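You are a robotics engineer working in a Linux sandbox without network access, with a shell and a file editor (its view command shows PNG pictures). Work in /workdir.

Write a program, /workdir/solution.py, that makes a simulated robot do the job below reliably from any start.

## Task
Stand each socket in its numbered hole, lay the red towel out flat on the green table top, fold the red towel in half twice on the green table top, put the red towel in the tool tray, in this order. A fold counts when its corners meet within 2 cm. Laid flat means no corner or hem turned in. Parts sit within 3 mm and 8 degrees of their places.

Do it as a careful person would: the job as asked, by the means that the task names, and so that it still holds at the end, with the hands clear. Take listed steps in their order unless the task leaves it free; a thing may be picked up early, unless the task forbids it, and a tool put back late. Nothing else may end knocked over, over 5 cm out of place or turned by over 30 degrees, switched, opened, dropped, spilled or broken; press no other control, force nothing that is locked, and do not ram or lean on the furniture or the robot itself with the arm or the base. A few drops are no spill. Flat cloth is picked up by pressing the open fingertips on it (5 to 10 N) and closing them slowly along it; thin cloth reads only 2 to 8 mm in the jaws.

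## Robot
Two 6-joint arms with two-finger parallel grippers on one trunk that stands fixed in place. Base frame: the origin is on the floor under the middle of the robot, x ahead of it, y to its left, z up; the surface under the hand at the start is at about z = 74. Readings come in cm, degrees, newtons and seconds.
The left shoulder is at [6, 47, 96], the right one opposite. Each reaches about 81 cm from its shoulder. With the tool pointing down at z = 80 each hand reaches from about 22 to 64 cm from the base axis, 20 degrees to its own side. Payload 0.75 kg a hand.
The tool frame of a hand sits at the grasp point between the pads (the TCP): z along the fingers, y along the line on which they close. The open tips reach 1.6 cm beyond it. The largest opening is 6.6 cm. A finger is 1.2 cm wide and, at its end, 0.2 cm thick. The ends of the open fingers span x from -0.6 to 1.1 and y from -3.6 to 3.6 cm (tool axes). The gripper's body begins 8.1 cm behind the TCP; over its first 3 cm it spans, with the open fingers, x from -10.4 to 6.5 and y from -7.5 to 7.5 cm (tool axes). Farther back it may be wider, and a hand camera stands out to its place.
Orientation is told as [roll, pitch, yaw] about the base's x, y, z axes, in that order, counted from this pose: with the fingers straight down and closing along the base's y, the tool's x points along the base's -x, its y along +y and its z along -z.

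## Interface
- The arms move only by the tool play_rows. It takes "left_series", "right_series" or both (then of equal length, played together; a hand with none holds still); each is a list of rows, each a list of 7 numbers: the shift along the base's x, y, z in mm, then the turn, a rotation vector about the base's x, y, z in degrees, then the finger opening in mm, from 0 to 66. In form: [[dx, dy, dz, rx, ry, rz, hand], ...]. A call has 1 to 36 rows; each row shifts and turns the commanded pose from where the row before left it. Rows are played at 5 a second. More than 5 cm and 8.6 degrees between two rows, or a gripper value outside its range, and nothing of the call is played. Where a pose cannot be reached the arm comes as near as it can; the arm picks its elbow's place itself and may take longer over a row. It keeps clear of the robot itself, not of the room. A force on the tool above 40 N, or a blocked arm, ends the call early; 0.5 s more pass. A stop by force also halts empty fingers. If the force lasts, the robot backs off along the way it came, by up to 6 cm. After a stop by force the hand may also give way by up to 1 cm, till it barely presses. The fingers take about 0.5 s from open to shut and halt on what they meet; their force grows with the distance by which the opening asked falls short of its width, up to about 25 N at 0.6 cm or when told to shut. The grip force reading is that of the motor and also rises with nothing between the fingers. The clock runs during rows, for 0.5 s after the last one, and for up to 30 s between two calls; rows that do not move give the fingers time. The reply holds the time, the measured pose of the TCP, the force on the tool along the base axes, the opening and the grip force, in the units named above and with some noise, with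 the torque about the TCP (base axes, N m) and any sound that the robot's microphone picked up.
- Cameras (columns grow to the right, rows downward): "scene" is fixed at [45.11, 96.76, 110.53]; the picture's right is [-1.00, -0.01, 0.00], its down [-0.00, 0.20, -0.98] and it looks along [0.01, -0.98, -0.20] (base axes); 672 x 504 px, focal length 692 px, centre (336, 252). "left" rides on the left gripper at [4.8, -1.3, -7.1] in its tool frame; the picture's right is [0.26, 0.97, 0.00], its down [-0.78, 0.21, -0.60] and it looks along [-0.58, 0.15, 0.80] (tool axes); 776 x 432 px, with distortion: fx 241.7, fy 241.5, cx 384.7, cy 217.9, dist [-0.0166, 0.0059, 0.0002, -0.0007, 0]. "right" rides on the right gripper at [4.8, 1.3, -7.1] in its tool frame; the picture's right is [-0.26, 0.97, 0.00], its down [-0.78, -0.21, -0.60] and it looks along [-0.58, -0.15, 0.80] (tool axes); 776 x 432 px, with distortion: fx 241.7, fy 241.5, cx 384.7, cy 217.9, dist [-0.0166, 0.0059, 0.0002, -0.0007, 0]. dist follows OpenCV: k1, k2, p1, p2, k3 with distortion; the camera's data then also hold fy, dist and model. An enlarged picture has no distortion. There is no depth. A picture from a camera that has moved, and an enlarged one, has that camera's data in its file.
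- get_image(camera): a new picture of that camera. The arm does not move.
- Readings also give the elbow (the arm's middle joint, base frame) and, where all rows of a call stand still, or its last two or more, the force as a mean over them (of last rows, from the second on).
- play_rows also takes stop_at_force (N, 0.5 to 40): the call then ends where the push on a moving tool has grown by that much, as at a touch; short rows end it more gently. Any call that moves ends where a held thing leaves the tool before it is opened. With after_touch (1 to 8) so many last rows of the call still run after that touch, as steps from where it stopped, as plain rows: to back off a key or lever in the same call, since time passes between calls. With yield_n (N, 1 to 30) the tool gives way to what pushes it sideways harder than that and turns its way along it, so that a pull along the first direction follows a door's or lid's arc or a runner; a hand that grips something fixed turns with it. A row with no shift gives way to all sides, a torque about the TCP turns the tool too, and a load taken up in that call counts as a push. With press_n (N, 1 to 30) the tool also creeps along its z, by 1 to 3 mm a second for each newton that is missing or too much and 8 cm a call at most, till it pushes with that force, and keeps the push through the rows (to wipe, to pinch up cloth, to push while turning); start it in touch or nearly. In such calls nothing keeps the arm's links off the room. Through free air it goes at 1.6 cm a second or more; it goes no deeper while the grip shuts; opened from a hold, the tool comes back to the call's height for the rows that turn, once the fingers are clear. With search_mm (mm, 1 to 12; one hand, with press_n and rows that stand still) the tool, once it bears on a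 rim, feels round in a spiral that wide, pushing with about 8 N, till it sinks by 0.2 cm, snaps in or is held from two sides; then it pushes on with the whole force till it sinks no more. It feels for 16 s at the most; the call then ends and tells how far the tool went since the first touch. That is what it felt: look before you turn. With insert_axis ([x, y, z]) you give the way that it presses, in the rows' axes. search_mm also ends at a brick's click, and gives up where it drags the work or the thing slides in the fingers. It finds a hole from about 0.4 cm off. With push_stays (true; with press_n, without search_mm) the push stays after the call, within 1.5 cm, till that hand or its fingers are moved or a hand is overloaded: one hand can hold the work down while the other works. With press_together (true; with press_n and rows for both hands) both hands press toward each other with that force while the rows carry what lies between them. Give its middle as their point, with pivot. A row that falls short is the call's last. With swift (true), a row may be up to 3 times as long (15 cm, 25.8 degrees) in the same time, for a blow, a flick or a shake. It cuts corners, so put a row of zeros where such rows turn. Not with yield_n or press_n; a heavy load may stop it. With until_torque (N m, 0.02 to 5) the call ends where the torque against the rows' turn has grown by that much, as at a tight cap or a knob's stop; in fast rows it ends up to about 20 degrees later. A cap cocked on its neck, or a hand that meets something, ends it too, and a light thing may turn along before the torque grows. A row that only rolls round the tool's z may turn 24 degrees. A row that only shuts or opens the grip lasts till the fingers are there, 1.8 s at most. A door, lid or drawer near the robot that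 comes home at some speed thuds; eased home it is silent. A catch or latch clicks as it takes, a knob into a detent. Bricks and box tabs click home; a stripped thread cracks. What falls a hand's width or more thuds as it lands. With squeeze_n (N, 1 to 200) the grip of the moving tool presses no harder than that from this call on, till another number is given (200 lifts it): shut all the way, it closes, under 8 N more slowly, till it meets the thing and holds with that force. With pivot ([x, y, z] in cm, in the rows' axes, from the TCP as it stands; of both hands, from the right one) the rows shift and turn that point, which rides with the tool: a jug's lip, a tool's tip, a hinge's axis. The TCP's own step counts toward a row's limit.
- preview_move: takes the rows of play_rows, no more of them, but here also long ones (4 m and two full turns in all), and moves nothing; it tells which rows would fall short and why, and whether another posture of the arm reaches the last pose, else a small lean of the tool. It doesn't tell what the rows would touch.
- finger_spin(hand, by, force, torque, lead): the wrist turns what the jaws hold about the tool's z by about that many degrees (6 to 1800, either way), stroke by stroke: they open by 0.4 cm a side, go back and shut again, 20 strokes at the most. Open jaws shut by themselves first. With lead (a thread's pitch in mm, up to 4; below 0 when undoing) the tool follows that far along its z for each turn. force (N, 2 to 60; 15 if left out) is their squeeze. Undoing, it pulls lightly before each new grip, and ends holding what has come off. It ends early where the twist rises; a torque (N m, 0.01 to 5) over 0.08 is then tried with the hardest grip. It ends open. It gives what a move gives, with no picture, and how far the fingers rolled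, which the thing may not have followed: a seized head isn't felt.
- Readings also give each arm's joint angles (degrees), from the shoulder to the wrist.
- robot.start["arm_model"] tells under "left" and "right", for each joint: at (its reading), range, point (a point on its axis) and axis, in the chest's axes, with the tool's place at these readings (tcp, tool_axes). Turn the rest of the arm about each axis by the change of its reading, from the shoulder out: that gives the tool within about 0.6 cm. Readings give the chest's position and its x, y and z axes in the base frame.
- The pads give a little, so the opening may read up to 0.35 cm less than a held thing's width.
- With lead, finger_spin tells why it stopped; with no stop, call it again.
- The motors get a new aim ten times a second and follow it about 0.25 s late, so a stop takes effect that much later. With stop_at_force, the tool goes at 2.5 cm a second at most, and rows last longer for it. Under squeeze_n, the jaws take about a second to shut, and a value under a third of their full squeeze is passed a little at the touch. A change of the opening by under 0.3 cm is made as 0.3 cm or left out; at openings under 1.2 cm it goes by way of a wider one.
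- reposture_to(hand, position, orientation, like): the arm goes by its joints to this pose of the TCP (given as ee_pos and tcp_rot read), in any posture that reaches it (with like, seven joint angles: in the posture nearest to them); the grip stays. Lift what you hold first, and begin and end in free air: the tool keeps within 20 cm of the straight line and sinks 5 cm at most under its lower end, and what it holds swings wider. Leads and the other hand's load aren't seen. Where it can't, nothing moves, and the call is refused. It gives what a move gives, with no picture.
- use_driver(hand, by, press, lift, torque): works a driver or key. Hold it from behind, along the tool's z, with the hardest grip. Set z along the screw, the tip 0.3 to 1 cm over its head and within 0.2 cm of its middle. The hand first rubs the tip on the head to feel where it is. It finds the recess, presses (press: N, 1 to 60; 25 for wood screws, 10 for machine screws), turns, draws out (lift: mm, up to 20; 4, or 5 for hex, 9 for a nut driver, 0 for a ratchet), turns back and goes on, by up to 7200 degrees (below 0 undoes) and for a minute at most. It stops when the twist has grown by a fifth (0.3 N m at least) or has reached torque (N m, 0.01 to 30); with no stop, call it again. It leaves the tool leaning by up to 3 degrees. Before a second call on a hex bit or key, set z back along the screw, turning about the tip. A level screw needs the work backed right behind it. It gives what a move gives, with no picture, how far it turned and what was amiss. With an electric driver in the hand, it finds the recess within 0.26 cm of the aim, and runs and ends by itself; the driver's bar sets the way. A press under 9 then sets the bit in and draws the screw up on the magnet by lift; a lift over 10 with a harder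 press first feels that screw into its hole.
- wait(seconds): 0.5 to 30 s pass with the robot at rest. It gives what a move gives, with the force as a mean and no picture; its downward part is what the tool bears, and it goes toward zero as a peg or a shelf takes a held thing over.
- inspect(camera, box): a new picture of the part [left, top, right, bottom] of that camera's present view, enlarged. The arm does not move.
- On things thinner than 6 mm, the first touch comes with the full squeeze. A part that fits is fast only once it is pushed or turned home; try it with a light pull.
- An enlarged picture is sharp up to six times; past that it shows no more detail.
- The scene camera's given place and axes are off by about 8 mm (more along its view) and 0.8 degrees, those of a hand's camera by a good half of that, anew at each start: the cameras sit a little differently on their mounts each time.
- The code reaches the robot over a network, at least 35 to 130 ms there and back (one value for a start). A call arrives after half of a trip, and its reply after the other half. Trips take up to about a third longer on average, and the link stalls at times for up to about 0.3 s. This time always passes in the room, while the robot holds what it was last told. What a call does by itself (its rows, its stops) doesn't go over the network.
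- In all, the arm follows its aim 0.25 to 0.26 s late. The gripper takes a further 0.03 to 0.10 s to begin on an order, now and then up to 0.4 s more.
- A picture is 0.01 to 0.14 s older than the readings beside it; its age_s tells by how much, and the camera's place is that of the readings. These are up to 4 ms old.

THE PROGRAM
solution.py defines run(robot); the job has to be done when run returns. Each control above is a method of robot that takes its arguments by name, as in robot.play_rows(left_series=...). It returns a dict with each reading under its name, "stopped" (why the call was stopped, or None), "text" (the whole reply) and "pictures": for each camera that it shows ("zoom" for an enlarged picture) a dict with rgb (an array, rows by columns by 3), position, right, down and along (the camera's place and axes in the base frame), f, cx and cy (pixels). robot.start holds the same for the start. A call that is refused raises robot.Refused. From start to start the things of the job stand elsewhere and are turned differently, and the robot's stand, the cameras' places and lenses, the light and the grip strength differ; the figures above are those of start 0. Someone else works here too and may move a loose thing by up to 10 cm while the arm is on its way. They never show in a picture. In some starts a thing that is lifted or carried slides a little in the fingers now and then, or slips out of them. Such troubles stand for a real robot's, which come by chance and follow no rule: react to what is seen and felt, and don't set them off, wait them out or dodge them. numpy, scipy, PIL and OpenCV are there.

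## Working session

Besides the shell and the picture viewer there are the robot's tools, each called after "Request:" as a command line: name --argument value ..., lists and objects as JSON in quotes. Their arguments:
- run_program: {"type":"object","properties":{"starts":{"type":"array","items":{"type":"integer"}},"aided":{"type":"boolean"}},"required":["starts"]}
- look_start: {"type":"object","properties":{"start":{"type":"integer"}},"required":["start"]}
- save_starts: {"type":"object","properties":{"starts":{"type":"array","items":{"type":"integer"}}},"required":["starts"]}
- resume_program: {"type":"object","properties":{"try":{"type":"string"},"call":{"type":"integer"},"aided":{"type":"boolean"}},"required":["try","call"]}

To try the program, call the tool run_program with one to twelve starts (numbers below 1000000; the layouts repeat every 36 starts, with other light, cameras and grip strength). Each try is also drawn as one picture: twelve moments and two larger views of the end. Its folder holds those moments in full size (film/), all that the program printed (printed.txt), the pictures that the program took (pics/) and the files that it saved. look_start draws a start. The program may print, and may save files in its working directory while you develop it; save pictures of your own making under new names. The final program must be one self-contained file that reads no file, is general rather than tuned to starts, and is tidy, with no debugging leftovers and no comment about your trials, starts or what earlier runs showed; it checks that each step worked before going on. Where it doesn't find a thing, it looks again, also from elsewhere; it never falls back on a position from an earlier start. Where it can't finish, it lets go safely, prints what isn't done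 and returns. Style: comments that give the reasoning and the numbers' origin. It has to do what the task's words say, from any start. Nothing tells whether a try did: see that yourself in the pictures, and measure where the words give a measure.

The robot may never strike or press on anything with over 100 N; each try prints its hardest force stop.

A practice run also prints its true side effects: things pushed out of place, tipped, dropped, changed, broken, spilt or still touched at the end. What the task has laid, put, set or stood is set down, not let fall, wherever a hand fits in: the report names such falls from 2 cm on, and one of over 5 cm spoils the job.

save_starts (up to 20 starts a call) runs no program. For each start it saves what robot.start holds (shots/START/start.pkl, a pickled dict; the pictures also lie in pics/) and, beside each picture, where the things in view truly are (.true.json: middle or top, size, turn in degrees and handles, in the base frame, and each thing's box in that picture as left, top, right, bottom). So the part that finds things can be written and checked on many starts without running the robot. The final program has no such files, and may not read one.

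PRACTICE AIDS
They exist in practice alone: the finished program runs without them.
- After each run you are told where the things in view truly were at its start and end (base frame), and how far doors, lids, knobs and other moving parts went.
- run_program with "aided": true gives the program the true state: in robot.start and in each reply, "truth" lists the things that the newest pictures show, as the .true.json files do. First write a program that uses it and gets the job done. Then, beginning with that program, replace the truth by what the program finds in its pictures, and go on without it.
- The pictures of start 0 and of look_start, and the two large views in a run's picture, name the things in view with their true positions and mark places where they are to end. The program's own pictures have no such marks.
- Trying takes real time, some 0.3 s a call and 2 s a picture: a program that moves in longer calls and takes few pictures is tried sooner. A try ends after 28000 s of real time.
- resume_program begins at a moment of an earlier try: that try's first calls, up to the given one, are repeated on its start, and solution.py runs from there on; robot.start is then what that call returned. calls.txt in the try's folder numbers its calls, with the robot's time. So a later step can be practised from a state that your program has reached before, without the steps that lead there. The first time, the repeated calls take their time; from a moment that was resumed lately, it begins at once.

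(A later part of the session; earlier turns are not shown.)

```bash
cd /workdir/dev; cat p1_core.py
```

```text
"""Sockets into their block; then the towel: laid flat, folded twice and put in the tray.

Lengths are in cm in the base frame and angles in radians, unless a name says otherwise.
"""
import itertools

import cv2
import numpy as np
from scipy import ndimage, optimize
from scipy.spatial.transform import Rotation

TABLE = 74.0                  # height of the table top (robot description)
UP = np.array([0.0, 0.0, 1.0])
DEG = np.pi / 180
FULL_OPEN = 6.6               # largest opening of the jaws
TIP = 1.6                     # the fingertips reach this far beyond the TCP


class Trouble(Exception):
    """A step cannot be done; the message says which."""


# ---------------------------------------------------------------------------- geometry

def turn(vector):
    """Rotation matrix of a rotation vector."""
    return cv2.Rodrigues(np.asarray(vector, float))[0]


def turn_of(matrix):
    """Rotation vector of a rotation matrix."""
    return Rotation.from_matrix(matrix).as_rotvec()


def about_y(angle):
    c, s = np.cos(angle), np.sin(angle)
    return np.array([[c, 0, s], [0, 1, 0], [-s, 0, c]])


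def about_z(angle):
    c, s = np.cos(angle), np.sin(angle)
    return np.array([[c, -s, 0], [s, c, 0], [0, 0, 1]])


def hand_axes(heading, tilt=0.0):
    """Tool axes with level jaws, the fingers leaning from straight down by tilt toward heading."""
    return about_z(heading) @ about_y(np.pi - tilt)


def wrap(angle):
    return (angle + np.pi) % (2 * np.pi) - np.pi


def norm(vector):
    return np.linalg.norm(vector, axis=-1)


def unit(vector):
    return vector / np.maximum(norm(vector), 1e-9)[..., None]


def direction(angle):
    return np.array([np.cos(angle), np.sin(angle)])


def bearing(vector):
    return np.arctan2(vector[1], vector[0])


def left_of(vector):
    return np.array([-vector[1], vector[0]])


def at_height(points, z):
    """Points of the plan view (x, y), given the height z."""
    points = np.asarray(points, float)[..., :2]
    return np.concatenate([points, np.full(points.shape[:-1] + (1,), z)], -1)


def between(a, b, share):
    """The pose that lies this share of the way from pose a to pose b; a pose is (place, axes)."""
    return a[0] + share * (b[0] - a[0]), turn(share * turn_of(b[1] @ a[1].T)) @ a[1]


# ---------------------------------------------------------------------------- arms

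# Link lengths and the crank in the upper arm, from the joint points of arm_model.
UPPER_ARM, FOREARM, HAND, CRANK = 30.585, 30.0, 19.97, 11.23 * DEG
MOVING_JOINTS = [0, 1, 3, 4, 5, 6]      # the third of the seven joints that are read is a dummy
# Half the dead band of each joint: a joint that turns back stands still until its aim has moved
# by twice this. Measured by stepping the tool to and fro and comparing aim and reading.
DEAD_BAND = np.array([0.12, 0.5, 0.45, 0.05, 0.12, 0.05]) * DEG
# To lift the arm, the shoulder needs this much more for each cm that the hand is out.
LIFT_BAND = np.array([0, 0.03, 0, 0, 0, 0]) * DEG
# Corners of the hand in the tool's axes, from the robot description: the bases of the fingers,
# the bracket on its back, the camera, and the wrist.
HAND_CORNERS = np.array([[x, side * y, z] for side in (-1, 1) for x, y, z in (
    (-1.5, 7.0, -8.1), (1.5, 7.0, -8.1), (-1.5, 7.0, -11.1), (1.5, 7.0, -11.1), (-10.4, 2.5, -8.1),
    (-10.4, 2.5, -13.0), (6.5, 3.5, -7.0), (6.5, 3.5, -11.1), (4.0, 4.0, -22.0), (-4.0, 4.0, -22.0))])
# The same parts as balls of 4 cm radius, for keeping the two hands apart.
HAND_BALLS = np.array([[0, 0, -1], [0, 3.5, -9.5], [0, -3.5, -9.5], [-7, 0, -10.5], [3, 0, -9], [0, 0, -15], [0, 0, -20]])


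class Arm:
    """Kinematics of one arm. Its joint readings are off by constant angles, and its camera sits
    a little off its given place; calibrate() finds both, and all poses here are true ones."""

    def __init__(self, name, start):
        model = start["arm_model"][name]
        self.name = name
        self.side = 1 if name == "left" else -1
        self.shoulder = np.array(model["point"][1]) + start["chest position"]
        self.range = np.array(model["range"])[MOVING_JOINTS] * DEG
        # The left arm counts its three rolling joints the other way round.
        self.signs = np.array([-self.side, 1, 1, -self.side, 1, -self.side])
        self.read = np.array(model["at"])[MOVING_JOINTS] * DEG * self.signs
        place, axes = self.forward(self.read)
        picture = start["pictures"][name]
        self.given_mount = (axes.T @ (picture["position"] - place), axes.T @ picture_axes(picture))
        self.balance = colour_balance(picture["rgb"])
        self.errors = np.zeros(12)      # joint offsets, then shift and turn of the camera
        self.lead = np.zeros(6)         # how far each joint's aim is ahead of the joint
        self.asked = FULL_OPEN
        self.opening = start[name + "_opening"]
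        self.squeeze = 0.0
        self.force = np.zeros(3)  # dev

    def forward(self, q):
        upper, fore = q[1] + CRANK, q[1] + q[2]
        out = UPPER_ARM * np.sin(upper) + FOREARM * np.sin(fore)
        up = UPPER_ARM * np.cos(upper) + FOREARM * np.cos(fore)
        axes = about_z(q[0]) @ about_y(fore) @ about_z(q[3]) @ about_y(q[4]) @ about_z(q[5])
        wrist = self.shoulder + [out * np.cos(q[0]), out * np.sin(q[0]), up]
        return wrist + HAND * axes[:, 2], axes

    def inverse(self, pose, near=None):
        """Joint angles with the elbow up; a pose out of reach gives a straight elbow."""
        place, axes = pose
        wrist = place - HAND * axes[:, 2] - self.shoulder
        span = norm(wrist)
        bend = np.arccos(np.clip((span ** 2 - UPPER_ARM ** 2 - FOREARM ** 2)
                                 / (2 * UPPER_ARM * FOREARM), -1, 1))
        upper = (np.arctan2(np.hypot(wrist[0], wrist[1]), wrist[2])
                 - np.arctan2(FOREARM * np.sin(bend), UPPER_ARM + FOREARM * np.cos(bend)))
        waist = bearing(wrist)
        m = (about_z(waist) @ about_y(upper + bend)).T @ axes
        q = np.array([waist, upper - CRANK, bend + CRANK, np.arctan2(m[1, 2], m[0, 2]),
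                      np.arccos(np.clip(m[2, 2], -1, 1)), np.arctan2(m[2, 1], -m[2, 0])])
        if near is None:
            return q
        # The wrist has a second, flipped posture; an arm under way stays in the nearer one.
        flipped = q * [1, 1, 1, 1, -1, 1] + [0, 0, 0, np.pi, 0, np.pi]
        return near + min(wrap(q - near), wrap(flipped - near), key=norm)

    def margin(self, pose):
        """The angle by which the joints stay inside their useful ranges at this pose. The elbow
        keeps 14 degrees off straight and the wrist 15, as small steps need large turns there."""
        q = self.inverse(pose) - self.errors[:6]
        low, high = self.range.T.copy()
        low[2], low[4] = CRANK + 14 * DEG, 15 * DEG
        low[3], high[3] = -100 * DEG, 100 * DEG
        return min((q - low).min(), (high - q).min()) - 2 * DEG

    def pose(self):
        return self.forward(self.read + self.errors[:6])

    def tip(self):
        place, axes = self.pose()
        return place + TIP * axes[:, 2]

    def camera(self, read, errors=None):
        errors = self.errors if errors is None else errors
        place, axes = self.forward(read + errors[:6])
        shift, mount = self.given_mount
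        return place + axes @ (shift + errors[6:9]), axes @ turn(errors[9:]) @ mount

    def radial(self, point):
        """The heading from the shoulder to a point."""
        return bearing(np.asarray(point)[:2] - self.shoulder[:2])

    def within_band(self, lead, joints):
        out = norm(self.forward(joints)[0][:2] - self.shoulder[:2])
        return np.clip(lead, -DEAD_BAND - LIFT_BAND * out, DEAD_BAND)

    def take(self, reply, aim=None):
        """Note a reply's readings. aim: the last row's joint angles and their lead."""
        name = self.name
        axes = Rotation.from_euler("xyz", reply[name + "_tcp_rot"], degrees=True).as_matrix()
        coarse = np.array(reply[name + "_joint angles"])[MOVING_JOINTS] * DEG * self.signs
        fine = self.inverse((np.array(reply[name + "_ee_pos"]), axes @ hand_axes(0)), coarse)
        # The pose is read more finely than the joints, but fixes them badly near a singularity.
        read = fine if np.abs(fine - coarse).max() < 0.4 * DEG else coarse
        joints, lead = aim or (self.read, self.lead)
        # A joint that has followed its aim is at the edge of its band, wherever it came to rest.
        followed = (read - self.read) * np.sign(lead) > 0.15 * DEG
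        lead = np.where(followed & (np.abs(lead) >= DEAD_BAND), lead, joints + lead - read)
        if "commanded pose is now the measured one" in (reply.get("stopped") or ""):
            lead = np.zeros(6)
        self.lead, self.read = self.within_band(lead, read), read
        self.opening, self.squeeze = reply[name + "_opening"], reply[name + "_gripper_force"]
        self.force = np.array(reply[name + "_wrist_force"])  # dev

    def rows(self, poses):
        """Rows that lead through these poses, each joint's aim led across its dead band."""
        path = [self.read]
        for pose in poses:
            path.append(self.inverse(pose, path[-1] + self.errors[:6]) - self.errors[:6])
        # A joint is worth leading across its band only where it has a tenth of a degree to go.
        moving = np.ptp(path, axis=0) > 0.1 * DEG
        lead, rows = self.lead, []
        before = self.forward(self.read + lead)
        for joints, goal in zip(path, path[1:]):
            lead = self.within_band(lead + 20 * moving * (goal - joints), goal)
            after = self.forward(goal + lead)
            rows.append((np.r_[10 * (after[0] - before[0]), turn_of(after[1] @ before[1].T) / DEG], (goal, lead)))
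            before = after
        return rows

    def steered(self, point, target, axes):
        """The pose near axes that takes a point of the hand (in the tool's axes) to target with
        the elbow still. In a short way down the elbow hardly turns, so its dead band would show in
        full as a side step; the wrist, with half the band and half the lever, stands in for it."""
        joints = self.read + self.errors[:6]

        def pose(steps):
            return self.forward(joints + np.insert(steps, 2, 0))

        def misfit(steps):
            place, turned = pose(steps)
            return np.r_[(place + turned @ point - target) / 0.01, turn_of(turned @ axes.T) / DEG]

        return pose(optimize.least_squares(misfit, np.zeros(5)).x)

    def dipped(self, pose, depth):
        """The pose that lies depth lower by a turn of the shoulder alone."""
        return self.forward(self.inverse(pose) + [0, depth / norm(pose[0][:2] - self.shoulder[:2]), 0, 0, 0, 0])

    def by_joints(self, goal):
        """Waypoints to a pose on which every joint turns evenly, so that the wrist is never straight."""
        start = self.pose()
        poses = map(self.forward, np.linspace(self.inverse(start), self.inverse(goal), 5)[1:])
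        return [(at_height(place, max(place[2], min(start[0][2], goal[0][2]))), axes) for place, axes in poses]


class Rig:
    """The robot: moves, grips and pictures, all in true poses."""

    def __init__(self, robot):
        self.robot = robot
        self.left, self.right = Arm("left", robot.start), Arm("right", robot.start)
        self.arms = (self.left, self.right)
        self.wall = -np.inf             # y of the wall at the table's right end, once it is seen
        self.front = None               # x of the table's near edge, likewise

    def wall_gap(self, pose):
        return (pose[0] + HAND_CORNERS @ pose[1].T)[:, 1].min() - self.wall

    def fits(self, arm, *poses):
        """How freely an arm takes these poses: its least margin, where a cm beyond the first to
        the wall counts like 5 degrees in a joint. Below zero it cannot take them."""
        return min(min(arm.margin(pose), (self.wall_gap(pose) - 1) * 5 * DEG) for pose in poses)

    @staticmethod
    def hand_gap(left, right):
        a, b = (place + HAND_BALLS @ axes.T for place, axes in (left, right))
        return norm(a[:, None] - b).min() - 8

    def way(self, start, goal, height):
        """Waypoints that rise to height, cross over, keeping off the wall, and come down."""
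        ends = [(at_height(place, max(place[2], height)), axes) for place, axes in (start, goal)]
        across = [between(*ends, share) for share in np.linspace(0, 1, 7)]
        across[1:-1] = [(place + [0, max(0, 1.5 - self.wall_gap((place, axes))), 0], axes) for place, axes in across[1:-1]]
        return across + [goal]

    def travel(self, arm, goal, height=84.0, **options):
        return self.go(arm, *self.way(arm.pose(), goal, height), **options)

    def play(self, rows, openings, **options):
        """Play rows ({arm: [(step, aim), ...]}) with an opening for each; True if none stopped."""
        count = len(next(iter(rows.values())))
        for first in range(0, count, 36):
            part = slice(first, first + 36)
            series = {arm.name + "_series": [[*map(float, step), 10 * float(opening)] for
                                             (step, _), opening in zip(rows[arm][part], openings[arm][part])]
                      for arm in rows}
            reply = self.robot.play_rows(**series, **options)
            for arm in self.arms:
                arm.take(reply, rows[arm][part][-1][1] if arm in rows else None)
            for arm in rows:
                arm.asked = openings[arm][part][-1]
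            if reply["stopped"]:
                return False
        return True

    def move(self, paths, speed=16.0, openings=None, rest=0, **options):
        """Move arms together along their waypoints ({arm: [pose, ...]}, equally many), at up to
        speed (cm/s), easing in and out; then stand for rest rows."""
        paths = {arm: [arm.pose()] + list(path) for arm, path in paths.items()}
        # Legs are timed by the slower hand; 30 degrees a second stays inside a row's limit.
        legs = np.max([[max(norm(b[0] - a[0]) / speed, norm(turn_of(b[1] @ a[1].T)) / (30 * DEG))
                        for a, b in zip(path, path[1:])] for path in paths.values()], axis=0)
        marks = np.r_[0, np.cumsum(legs + 1e-6)]
        count = int(np.ceil(marks[-1] * 5))
        pace = np.ones(1) if count <= 1 else np.r_[0.5, np.ones(count - 1), 0.35]
        where = np.interp(np.cumsum(pace) / pace.sum() * marks[-1], marks, np.arange(len(marks)))
        where = np.r_[where, np.full(rest, where[-1])]
        legs = np.minimum(where.astype(int), len(marks) - 2)
        rows = {arm: arm.rows([between(path[i], path[i + 1], w - i) for i, w in zip(legs, where)])
                for arm, path in paths.items()}
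        rows = within_row_limits(rows)
        count = len(next(iter(rows.values())))
        openings = {arm: [(openings or {}).get(arm, arm.asked)] * count for arm in paths}
        return self.play(rows, openings, **options)

    def go(self, arm, *path, opening=None, **options):
        return self.move({arm: path}, openings=None if opening is None else {arm: opening}, **options)

    def settle(self, goals, within=0.15, tries=3):
        """Correct what friction left of the last move, until each TCP is at its goal."""
        for _ in range(tries):
            off = {arm: [goal] for arm, goal in goals.items() if norm(arm.pose()[0] - goal[0]) > within}
            if not off:
                return True
            self.move(off, speed=5)
        return all(norm(arm.pose()[0] - goal[0]) <= 2 * within for arm, goal in goals.items())

    def jaws(self, openings, **options):
        """Stand still and take the jaws through these openings ({arm: [cm, ...]})."""
        rows = {arm: [(np.zeros(6), None)] * len(steps) for arm, steps in openings.items()}
        return self.play(rows, openings, **options)

    def unwind(self, arm, pose):
        """If an arm's wrist has flipped over, go to a pose in the usual posture."""
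        if abs(arm.read[3]) > 120 * DEG or arm.read[4] < 0:
            joints = arm.inverse(pose) - arm.errors[:6]
            place, axes = arm.forward(joints)
            reply = self.robot.reposture_to(
                hand=arm.name, position=place.tolist(), like=np.insert(joints * arm.signs / DEG, 2, 0).tolist(),
                orientation=Rotation.from_matrix(axes @ hand_axes(0).T).as_euler("xyz", degrees=True).tolist())
            for each in self.arms:
                each.take(reply)

    def look(self, arm):
        return View(self.robot.get_image(camera=arm.name)["pictures"][arm.name], arm)


def within_row_limits(rows):
    """Split the rows that would pass the limit of 5 cm and 8.6 degrees."""
    split = {arm: [] for arm in rows}
    for group in zip(*rows.values()):
        parts = 1 + int(max(max(norm(step[:3]) / 49, norm(step[3:]) / 8.5) for step, _ in group))
        for arm, (step, aim) in zip(rows, group):
            split[arm] += [(step / parts, aim)] * parts
    return split


# ---------------------------------------------------------------------------- pictures

def picture_axes(picture):
    u, _, vt = np.linalg.svd(np.array([picture["right"], picture["down"], picture["along"]]).T)
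    return u @ vt


def hsv(rgb):
    """Hue in degrees (-180 to 180, red at 0), saturation and brightness (0 to 1)."""
    smooth = cv2.GaussianBlur(rgb.astype(np.float32) / 255, (0, 0), 0.7)
    hue, saturation, value = cv2.split(cv2.cvtColor(smooth, cv2.COLOR_RGB2HSV))
    return np.where(hue > 180, hue - 360, hue), saturation, value


def colour_balance(rgb):
    """Gains that undo a camera's colour cast, by giving the table top one fixed green."""
    hue, saturation, value = hsv(rgb)
    table = (hue > 75) & (saturation > 0.2) & (value > 0.15)
    if table.mean() < 0.01:
        return np.ones(3)
    return np.array([0.70, 1.0, 0.76]) / np.median(rgb[table] / np.maximum(rgb[table][:, 1:2], 1), axis=0)


class Plan:
    """A grid over the table, onto which pictures are redrawn as if seen from straight above.
    Rows run along x and columns along y."""

    def __init__(self, low, high, cell):
        self.low, self.cell = np.array(low, float), cell
        self.points = np.stack(np.meshgrid(np.arange(low[0], high[0], cell),
                                           np.arange(low[1], high[1], cell), indexing="ij"), -1)

    @classmethod
    def around(cls, centre, radius, cell):
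        return cls(np.asarray(centre)[:2] - radius, np.asarray(centre)[:2] + radius, cell)

    def place(self, row_column):
        return self.low + self.cell * np.asarray(row_column, float)

    def sample(self, image, points):
        index = (np.asarray(points)[..., :2] - self.low) / self.cell
        return ndimage.map_coordinates(image.astype(np.float32), np.moveaxis(index, -1, 0), order=1)


class View:
    """A hand camera's picture. It keeps the joint readings, so its pose follows the calibration."""

    def __init__(self, picture, arm):
        self.arm, self.rgb, self.opening = arm, picture["rgb"], arm.opening
        self.focal = np.array([picture["f"], picture.get("fy", picture["f"])])
        self.centre = np.array([picture["cx"], picture["cy"]])
        self.dist = np.array(picture.get("dist", np.zeros(5)), float)
        self.read = arm.read

    def pose(self):
        return self.arm.camera(self.read)

    def pixels(self, points):
        """Where points appear; those behind the camera are put far outside the picture."""
        place, axes = self.pose()
        local = (points - place) @ axes
        depth = np.maximum(local[..., 2], 1e-3)
        x, y = local[..., 0] / depth, local[..., 1] / depth
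        r2 = np.minimum(x * x + y * y, 6)
        k1, k2, p1, p2, k3 = self.dist
        gain = 1 + r2 * (k1 + r2 * (k2 + r2 * k3))
        bent = np.stack([x * gain + 2 * p1 * x * y + p2 * (r2 + 2 * x * x),
                         y * gain + 2 * p2 * x * y + p1 * (r2 + 2 * y * y)], -1)
        return np.where(local[..., 2:] > 0.5, bent * self.focal + self.centre, -1e4)

    def sights(self, pixels):
        """Lines of sight through pixels, in the camera's axes, with depth 1."""
        matrix = np.array([[self.focal[0], 0, self.centre[0]], [0, self.focal[1], self.centre[1]], [0, 0, 1]])
        flat = cv2.undistortPoints(np.array(pixels, float).reshape(-1, 1, 2), matrix, self.dist)
        return at_height(flat.reshape(-1, 2), 1.0)

    def from_above(self, plan, z, image=None):
        """The picture (or an image of its size) redrawn on the level z."""
        pixels = self.pixels(at_height(plan.points, z)).astype(np.float32)
        return cv2.remap(self.rgb if image is None else image, pixels, None, cv2.INTER_LINEAR)

    def sees(self, plan, z, slant):
        """Which points of a plan lie no farther out than slant times the camera's height over z."""
        camera = self.pose()[0]
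        return norm(plan.points - camera[:2]) < slant * (camera[2] - z)

    def colours(self):
        return hsv(self.rgb * self.arm.balance)

    def green(self):
        hue, saturation, value = self.colours()
        return ((hue > 75) | (hue < -175)) & (saturation > 0.16) & (value > 0.07)

    def red(self):
        hue, saturation, value = self.colours()
        return (hue > -25) & (hue < 17) & (saturation > 0.35) & (value > 0.06)


def disc(radius):
    size = 2 * int(round(radius)) + 1
    return cv2.getStructuringElement(cv2.MORPH_ELLIPSE, (size, size))


# ---------------------------------------------------------------------------- calibration

def table_marks(view):
    """Stains of the table top in a view: their places, lines of sight and SIFT descriptors."""
    camera = view.pose()[0]
    # Beyond 2.4 times the camera's height (25 degrees above the table) the stains smear.
    reach = min(2.4 * (camera[2] - TABLE), 50)
    plan = Plan.around(camera, reach, 0.15)
    green = view.from_above(plan, TABLE, view.green().astype(np.uint8))
    green = cv2.morphologyEx(green, cv2.MORPH_CLOSE, disc(3)) & (norm(plan.points - camera[:2]) < reach)
    green = cv2.erode(green, disc(4))
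    weight = green.astype(np.float32)
    light = np.log(view.from_above(plan, TABLE)[..., 1].astype(np.float32) + 5)
    # Taking out the local mean takes out shadows and the exposure.
    light -= cv2.blur(light * weight, (35, 35)) / (cv2.blur(weight, (35, 35)) + 1e-3)
    image = np.clip(128 + 400 * light * weight, 0, 255).astype(np.uint8)
    keys, descriptors = cv2.SIFT_create(1200, contrastThreshold=0.02).detectAndCompute(image, green)
    if len(keys) < 12:
        return None
    places = plan.place([key.pt[::-1] for key in keys])
    return places, view.sights(view.pixels(at_height(places, TABLE))), descriptors


def shared_marks(a, b):
    """Lines of sight of up to 60 stains that two views both show."""
    pairs = np.array([(m.queryIdx, m.trainIdx) for m, n in cv2.BFMatcher().knnMatch(a[2], b[2], k=2)
                      if m.distance < 0.8 * n.distance]).reshape(-1, 2)
    # 6 degrees of error in both views part a stain's two places by less than 14 cm.
    pairs = pairs[norm(a[0][pairs[:, 0]] - b[0][pairs[:, 1]]) < 14]
    if len(pairs) < 12:
        return None
    _, good = cv2.findHomography(a[0][pairs[:, 0]], b[0][pairs[:, 1]], cv2.RANSAC, 0.25)
    if good is None or good.sum() < 12:
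        return None
    pairs = pairs[good.ravel() > 0]
    pairs = pairs[np.linspace(0, len(pairs) - 1, min(60, len(pairs))).astype(int)]
    return a[1][pairs[:, 0]], b[1][pairs[:, 1]]


class Calibration:
    """Finds both arms' errors: with the right ones, every stain of the table top lies at one and
    the same place in all pictures that show it."""

    # Expected sizes of the errors, from the robot description: joints, camera shift, camera turn.
    SPREAD = np.tile([3 * DEG] * 6 + [0.6] * 3 + [0.5 * DEG] * 3, 2)

    def __init__(self, rig):
        self.arms, self.views, self.marks, self.links = rig.arms, [], [], []
        self.doubt = np.diag(self.SPREAD ** 2)

    def add(self, view):
        marks = table_marks(view)
        if marks is None:
            return
        for other, known in enumerate(self.marks):
            shared = shared_marks(marks, known)
            if shared is not None:
                self.links.append((len(self.views), other, *shared))
        self.views.append(view)
        self.marks.append(marks)

    def misfit(self, errors):
        """In pixels, how far each stain seen in one view falls from where the other view has it."""
        own = dict(zip(self.arms, errors.reshape(2, 12)))
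        poses = [view.arm.camera(view.read, own[view.arm]) for view in self.views]
        misses = []
        for i, j, a, b in self.links:
            for (p, axes), (q, other_axes), here, there in ((poses[i], poses[j], a, b), (poses[j], poses[i], b, a)):
                rays = here @ axes.T
                local = (p + rays * (TABLE - p[2]) / rays[:, 2:] - q) @ other_axes
                misses.append(local[:, :2] / local[:, 2:] - there[:, :2])
        return np.concatenate(misses) * self.views[0].focal[0]

    def solve(self):
        """Gauss-Newton steps that trust large misses less and less; gives the median miss."""
        if not self.links:
            return np.inf
        errors = np.concatenate([arm.errors for arm in self.arms])
        for _ in range(10):
            miss = self.misfit(errors)
            scale = max(1.0, 2 * np.median(norm(miss)))
            weight = np.repeat(1 / (1 + (norm(miss) / scale) ** 2), 2)
            slopes = np.array([(self.misfit(errors + step) - miss).ravel() / 1e-3
                               for step in np.diag(1e-3 * self.SPREAD)])
            normal = (slopes * weight) @ slopes.T + np.eye(24)
            step = np.linalg.solve(normal, slopes @ (weight * miss.ravel()) + errors / self.SPREAD)
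            errors = errors - step * self.SPREAD
            if np.abs(step).max() < 0.01:
                break
        for arm, own in zip(self.arms, errors.reshape(2, 12)):
            arm.errors = own
        self.doubt = np.linalg.inv(normal) * np.outer(self.SPREAD, self.SPREAD)
        return np.median(norm(self.misfit(errors)))
```

```bash
cd /workdir/dev; cat p2_vision.py
```

```text
from p1_core import *  # dev


# ---------------------------------------------------------------------------- finding the hard things

# The parts, measured in close pictures. Sockets and holes go from the 13 to the 27.
SOCKET_NAMES = (13, 17, 19, 22, 27)
SOCKET_WIDTHS = np.array([2.16, 2.42, 2.70, 3.08, 3.72])
SOCKET_HEIGHT, CHAMFER = 3.8, 0.1
BLOCK_SIZE, BLOCK_TOP, HOLE_DEPTH = np.array([24.0, 6.2]), TABLE + 2.6, 1.6
HOLES = np.array([[-9.78, 0.7], [-5.61, 0.7], [-1.15, 0.7], [3.61, 0.7], [8.86, 0.7]])
HOLE_WIDTHS = np.array([2.28, 2.55, 2.83, 3.19, 3.82])
TRAY_SIZE, TRAY_FLOOR, TRAY_RIM = np.array([28.5, 22.5]), TABLE + 0.4, TABLE + 2.2


# The part of the room that the hands can work in.
BENCH_LOW, BENCH_HIGH = (20, -70), (95, 45)


def placed(pose, points):
    """Points of a thing's own plan, put where the thing lies; its pose is (x, y, yaw)."""
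    return pose[:2] + np.asarray(points, float) @ about_z(pose[2])[:2, :2].T


def own(pose, points):
    """The reverse of placed()."""
    return (np.asarray(points)[..., :2] - pose[:2]) @ about_z(pose[2])[:2, :2]


def beyond(pose, size, points):
    """How far points lie outside a rectangle; below zero inside it."""
    return (np.abs(own(pose, points)) - size / 2).max(-1)


def ring(radius, count=32):
    """Points round a circle, counterclockwise."""
    return radius * direction(np.arange(count) * 2 * np.pi / count).T


def border(size, step=0.5):
    """Points round a rectangle, counterclockwise."""
    corners = np.array([[1, 1], [-1, 1], [-1, -1], [1, -1], [1, 1]]) * size / 2
    return np.concatenate([np.linspace(a, b, int(norm(b - a) / step), endpoint=False)
                           for a, b in zip(corners, corners[1:])])


def pieces(line, closed=True):
    """The short straight pieces of a line, each as its two ends."""
    return np.stack([line, np.roll(line, -1, 0)], 1)[:None if closed else -1]


def edge_profiles(view, image, outline, span):
    """Across each piece of an outline, from span pixels to its left to as many to its right: by
    how much the image falls (or, if it has colours, differs) within 2.5 pixels. Also gives the
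    pieces' middles in the picture, their normals and the steps along these."""
    ends = view.pixels(outline)
    along = unit(ends[:, 1] - ends[:, 0])
    middles, normals = ends.mean(1), np.stack([-along[:, 1], along[:, 0]], -1)
    steps = np.arange(-span - 1.25, span + 1.3, 0.25)
    line = middles[:, None] + steps[:, None] * normals[:, None]
    profile = cv2.remap(image, line.astype(np.float32), None, cv2.INTER_CUBIC, borderValue=[np.nan] * 3)
    fall = np.nan_to_num(profile[:, :-10] - profile[:, 10:])
    return fall if image.ndim == 2 else norm(fall), middles, normals, steps[5:-5]


def fit_outline(view, image, outline, start, spread, reach, least):
    """Lay a thing's outline(values) on the edges in a picture. Edges are sought within reach
    pixels, and count if the image falls by least there. spread tells how far each value may be
    expected from its start. Gives the values, and which pieces lie on an edge."""
    values, spread = np.array(start, float), np.array(spread, float)
    for span in (reach, max(reach / 2, 2), 2, 2):
        fall, middles, normals, steps = edge_profiles(view, image, outline(values), span)
        # The middle of the steepest stretch is steadier than its single steepest point.
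        near = np.abs(steps - steps[fall.argmax(1), None]) <= 1.5
        share = near * np.maximum(fall - 0.7 * fall.max(1, keepdims=True), 0)
        goal = (middles * normals).sum(1) + share @ steps / (share.sum(1) + 1e-9)
        seen = (fall.max(1) > least) & (np.abs(steps[fall.argmax(1)]) < span - 0.1)

        def misses(trial):
            return (view.pixels(outline(trial)).mean(1) * normals).sum(1) - goal

        for scale in (span / 2, span / 4 + 0.2, 0.6):
            miss = misses(values)
            slopes = np.array([(misses(values + step) - miss) / 1e-3 for step in np.diag(1e-3 * spread)])
            weight = seen / (1 + (miss / scale) ** 2)
            values = values - spread * np.linalg.solve((slopes * weight) @ slopes.T + np.eye(len(values)),
                                                       slopes @ (weight * miss) + (values - start) / spread)
    return values, seen & (np.abs(misses(values)) < 1.0)


# Points round one finger, from its inner face outward, with 3 mm to spare (tool axes).
FINGER = np.array([[-0.8, -0.25, 1.9], [1.0, -0.25, 1.9], [1.0, 0.7, 1.9], [-0.8, 0.7, 1.9], [2.2, 3.5, -2.5],
                   [-2.5, -0.3, -8.0], [2.0, -0.3, -8.0], [3.2, 5.0, -6.0], [-2.5, 5.0, -8.0]])


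def unhidden(view):
    """The pixels of a view that its own fingers leave free."""
    place, axes = view.arm.forward(view.read + view.arm.errors[:6])
    camera, camera_axes = view.pose()
    free = np.ones(view.rgb.shape[:2], np.uint8)
    for side in (-1, 1):
        points = place + ((FINGER + [0, view.opening / 2, 0]) * [1, side, 1]) @ axes.T
        # The fingers begin beside the lens; what lies there is drawn as if a cm in front of it.
        points += np.outer(np.maximum(1 - (points - camera) @ camera_axes[:, 2], 0), camera_axes[:, 2])
        cv2.fillConvexPoly(free, cv2.convexHull(view.pixels(points).astype(np.int32)), 0)
    return free > 0


def smooth_colours(view):
    return cv2.GaussianBlur((view.rgb * view.arm.balance / 255).astype(np.float32), (0, 0), 0.6)


def warmth(view):
    """Red less blue: high on wood and on the tray, about zero on the table, on steel and in holes."""
    colours = smooth_colours(view)
    return colours[..., 0] - colours[..., 2]


def wood_or_tray(view):
    """Wood (hue 29 to 36) and tray (39 to 50) are both far more saturated than the walls (0.3)."""
    hue, saturation, _ = view.colours()
    warm = warmth(view) * ((hue > 18) & (hue < 62) & (saturation > 0.42))
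    # The holes are wood as well, but not half as bright as the top beside them.
    return (warm > 0.05) & (warm > 0.5 * cv2.dilate(cv2.blur(warm, (3, 3)), disc(14)))


def best_match(plan, image, pattern, radius, yaws):
    """The pose at which pattern(own points) agrees best with a plan view, and that score."""
    count = int(radius / plan.cell)
    grid = plan.cell * np.stack(np.mgrid[-count:count + 1, -count:count + 1], -1)
    best = (-np.inf, None)
    for yaw in yaws:
        kernel = pattern(own(np.array([0, 0, yaw]), grid)).astype(np.float32)
        score = cv2.filter2D(image.astype(np.float32), -1, kernel, borderType=cv2.BORDER_CONSTANT)
        if score.max() > best[0]:
            best = score.max(), np.r_[plan.place(np.unravel_index(score.argmax(), score.shape)), yaw]
    return best[1], best[0]


def block_points(block, points):
    """Points of the block's top in space. Its pose goes on with the top's height and slopes as a
    picture shows them: they take up what the calibration has left of the camera's errors."""
    return at_height(placed(block, points), 0) + UP * (block[3] + points @ block[4:])[..., None]


def refine_block(view, block, empty, reach=0.8):
    """The block's pose from its edges, and how many cm of them agree with it. The edges are the
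    rims of the empty holes, and those edges of the top that hide their side face."""
    camera, edge = view.pose()[0], pieces(border(BLOCK_SIZE))
    a, b = edge[:, 1] - edge[:, 0], own(block, camera) - edge[:, 0]
    lines = np.concatenate([edge[a[:, 0] * b[:, 1] - a[:, 1] * b[:, 0] > 0]]
                           + [pieces(HOLES[i] + ring(HOLE_WIDTHS[i] / 2)[::-1]) for i in empty])
    pixels = reach * view.focal[0] / norm(at_height(block[:2], BLOCK_TOP) - camera)
    block, good = fit_outline(view, warmth(view), lambda pose: block_points(pose, lines),
                              np.r_[block[:4], 0, 0], (1, 1, 0.1, 0.1, 0.003, 0.003),
                              min(pixels, 14), 0.035)
    return block, norm(lines[good, 1] - lines[good, 0]).sum()


def find_block(views, empty):
    """The block: a strip of wood with a row of holes, with no wood or tray beside it."""
    plan = Plan(BENCH_LOW, BENCH_HIGH, 0.3)
    wood = np.max([view.from_above(plan, BLOCK_TOP, wood_or_tray(view).astype(np.float32))
                   * view.sees(plan, BLOCK_TOP, 2.6) for view in views], axis=0)

    def pattern(points):
        outside = beyond(np.zeros(3), BLOCK_SIZE, points)
        holes = [norm(points - hole) < width / 2 for hole, width in zip(HOLES, HOLE_WIDTHS)]
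        top = (outside < 0) & ~np.any(holes, 0)
        bare = 0.5 * ((outside > 0) & (outside < 1.5)) + sum(holes[i] for i in empty)
        return top / top.sum() - 1.3 * bare / bare.sum()

    rough, _ = best_match(plan, wood, pattern, 14.5, np.arange(0, 360, 5) * DEG)
    # The strip may be matched end for end, or one hole along, if fingers hide an end: edges decide.
    guesses = [np.r_[placed(rough, [shift, 0]), rough[2] + half, BLOCK_TOP]
               for shift in (0, -4.6, 4.6) for half in (0, np.pi)]
    block, length = max((refine_block(view, guess, empty) for view in views for guess in guesses),
                        key=lambda fit: fit[1])
    note('find_block', block, length)  # dev
    return block if length > 22 + 4 * len(empty) else None


def socket_outline(foot, axis, width, camera, hidden):
    """What a camera sees of a socket's outline: the top rim, both flanks and the foot's near half,
    unless a hole hides so much of its height."""
    to_camera = camera - foot
    near = unit(to_camera - (to_camera @ axis) * axis)
    across = np.cross(axis, near)
    flank = np.arccos(min(width / 2 / (to_camera @ near), 1))

    def points(angles, heights, radius=width / 2):
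        angles, heights = np.broadcast_arrays(angles, heights)
        return (foot + radius * (np.outer(np.cos(angles), near) + np.outer(np.sin(angles), across))
                + np.outer(heights, axis))

    front, low = np.linspace(-flank, flank, 19), np.linspace(hidden + 0.2, 2.4, 11)
    lines = [points(np.linspace(0.8, 2 * np.pi - 0.8, 25), SOCKET_HEIGHT, width / 2 - CHAMFER),
             points(front / 2, SOCKET_HEIGHT, width / 2 - CHAMFER)[::2], points(front, SOCKET_HEIGHT - CHAMFER)[::2],
             points(flank, low), points(-flank, low)] + ([] if hidden else [points(front, CHAMFER)])
    return np.concatenate([pieces(line, closed=False) for line in lines])


def refine_socket(view, foot, axis, width, spread, hidden=0):
    """A socket near the fingers, from a guess: its foot, its axis and the share of its outline
    that was found. spread: how far it may be off along x, y and z, and turned in the jaws."""
    camera, image = view.pose()[0], smooth_colours(view)
    jaws = view.arm.forward(view.read + view.arm.errors[:6])[1][:, 1]

    def moved(values):
        turned = turn(jaws * values[3]) @ axis
        return foot + values[:3] + 0.8 * SOCKET_HEIGHT * (axis - turned), turned

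    def outline(values):
        return socket_outline(*moved(values), width, camera, hidden)

    def score(values):
        # The root keeps a few strong edges of other things from outweighing the whole outline.
        return np.sqrt(edge_profiles(view, image, outline(values), 0)[0]).mean() - 0.002 * ((values / spread) ** 2).sum()

    values, trials = np.zeros(4), np.random.default_rng(0).normal(size=(250, 4))
    for scale in (1.0, 0.4, 0.15):
        values = max([values, *(values + scale * trials * spread)], key=score)
    values, good = fit_outline(view, image, outline, values, spread, 2, 0.04)
    return *moved(values), good.mean()


def find_tray(views):
    """The tray's pose: the one large yellow patch."""
    plan = Plan(BENCH_LOW, BENCH_HIGH, 0.3)
    votes = 0
    for view in views:
        hue, saturation, value = view.colours()
        yellow = (hue > 36) & (hue < 62) & (saturation > 0.55) & (value > 0.08)
        votes += view.from_above(plan, TRAY_RIM, np.float32(yellow) - view.green()) * view.sees(plan, TRAY_RIM, 2.0)

    def pattern(points):
        outside = beyond(np.zeros(3), TRAY_SIZE, points)
        return ((outside < 0) * 2.0 - (outside < 2)) / (outside < 0).sum()

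    tray, score = best_match(plan, np.clip(votes, -1, 1), pattern, 21, np.arange(0, 180, 3) * DEG)
    note('find_tray', tray, score)  # dev
    return tray if score > 0.5 else None


def find_wall(views):
    """The y at which the green top ends on the right, where a wall stands."""
    plan = Plan((30, -80), (80, -30), 0.25)
    green = np.max([view.from_above(plan, TABLE, np.uint8(view.green() & (view.colours()[1] > 0.22)))
                    * view.sees(plan, TABLE, 2.0) for view in views], axis=0)
    green = cv2.morphologyEx(green, cv2.MORPH_OPEN, disc(3))
    # Things hide the edge in places, but never show green beyond it.
    return plan.place([0, np.percentile(green.argmax(1)[green.any(1)], 15)])[1]


def find_front(views):
    """The x at which the green top begins, in front of the robot."""
    plan = Plan((15, -25), (45, 25), 0.25)
    green = np.max([view.from_above(plan, TABLE, np.uint8(view.green() & (view.colours()[1] > 0.22) & unhidden(view)))
                    * view.sees(plan, TABLE, 2.0) for view in views], axis=0)
    green = cv2.morphologyEx(green, cv2.MORPH_OPEN, disc(3))
    return plan.place([np.percentile(green.argmax(0)[green.any(0)], 8), 0])[0]


def find_red(views, plan):
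    """The points of a plan that the red towel covers or hides."""
    return plan.points[np.any([view.from_above(plan, TABLE + 1, np.uint8(view.red())) * view.sees(plan, TABLE, 2.0)
                               for view in views], axis=0)]


def socket_tops(view, top):
    """Tops of standing sockets at this height, as (x, y, width). Their sides mirror the tray, but
    their tops mirror the ceiling: each is a colourless disc with yellow all round."""
    camera = view.pose()[0]
    plan = Plan.around(camera, min(1.8 * (camera[2] - top), 35), 0.08)
    warm = warmth(view)
    # The second term in the divisor keeps the noise of black pixels from counting as colour.
    tint = warm / (view.colours()[2] + 0.25 * cv2.dilate(cv2.blur(warm, (5, 5)), disc(20)) + 0.01)
    plain = cv2.morphologyEx(view.from_above(plan, top, np.uint8(tint < 0.38)), cv2.MORPH_OPEN, disc(1))
    count, labels, stats, _ = cv2.connectedComponentsWithStats(plain)
    found = []
    for label in range(1, count):
        if not 1.2 < stats[label, cv2.CC_STAT_AREA] * plan.cell ** 2 < 15:
            continue
        hull = cv2.convexHull(np.argwhere(labels == label))
        centre, radius = cv2.minEnclosingCircle(hull)
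        if cv2.contourArea(hull) < 0.6 * np.pi * radius ** 2:
            continue
        guess = np.r_[plan.place(centre), 2 * np.sqrt(cv2.contourArea(hull) / np.pi) * plan.cell]
        circle, good = fit_outline(view, -tint, lambda c: at_height(pieces(c[:2] + ring(c[2] / 2)), top),
                                   guess, (0.5, 0.5, 0.5), 4, 0.15)
        if good.mean() > 0.6 and 1.6 < circle[2] < 4.2:
            found.append(circle)
    return found


def find_sockets(views, tray):
    """The sockets that stand in the tray, from the narrowest to the widest."""
    groups = []
    for view in views:
        for circle in socket_tops(view, TRAY_FLOOR + SOCKET_HEIGHT):
            if beyond(tray, TRAY_SIZE, circle) < 0:
                group = next((group for group in groups if norm(group[0][:2] - circle[:2]) < 1.2), None)
                groups.append([circle]) if group is None else group.append(circle)
    return sorted((np.median(group, axis=0) for group in groups), key=lambda circle: circle[2])
```

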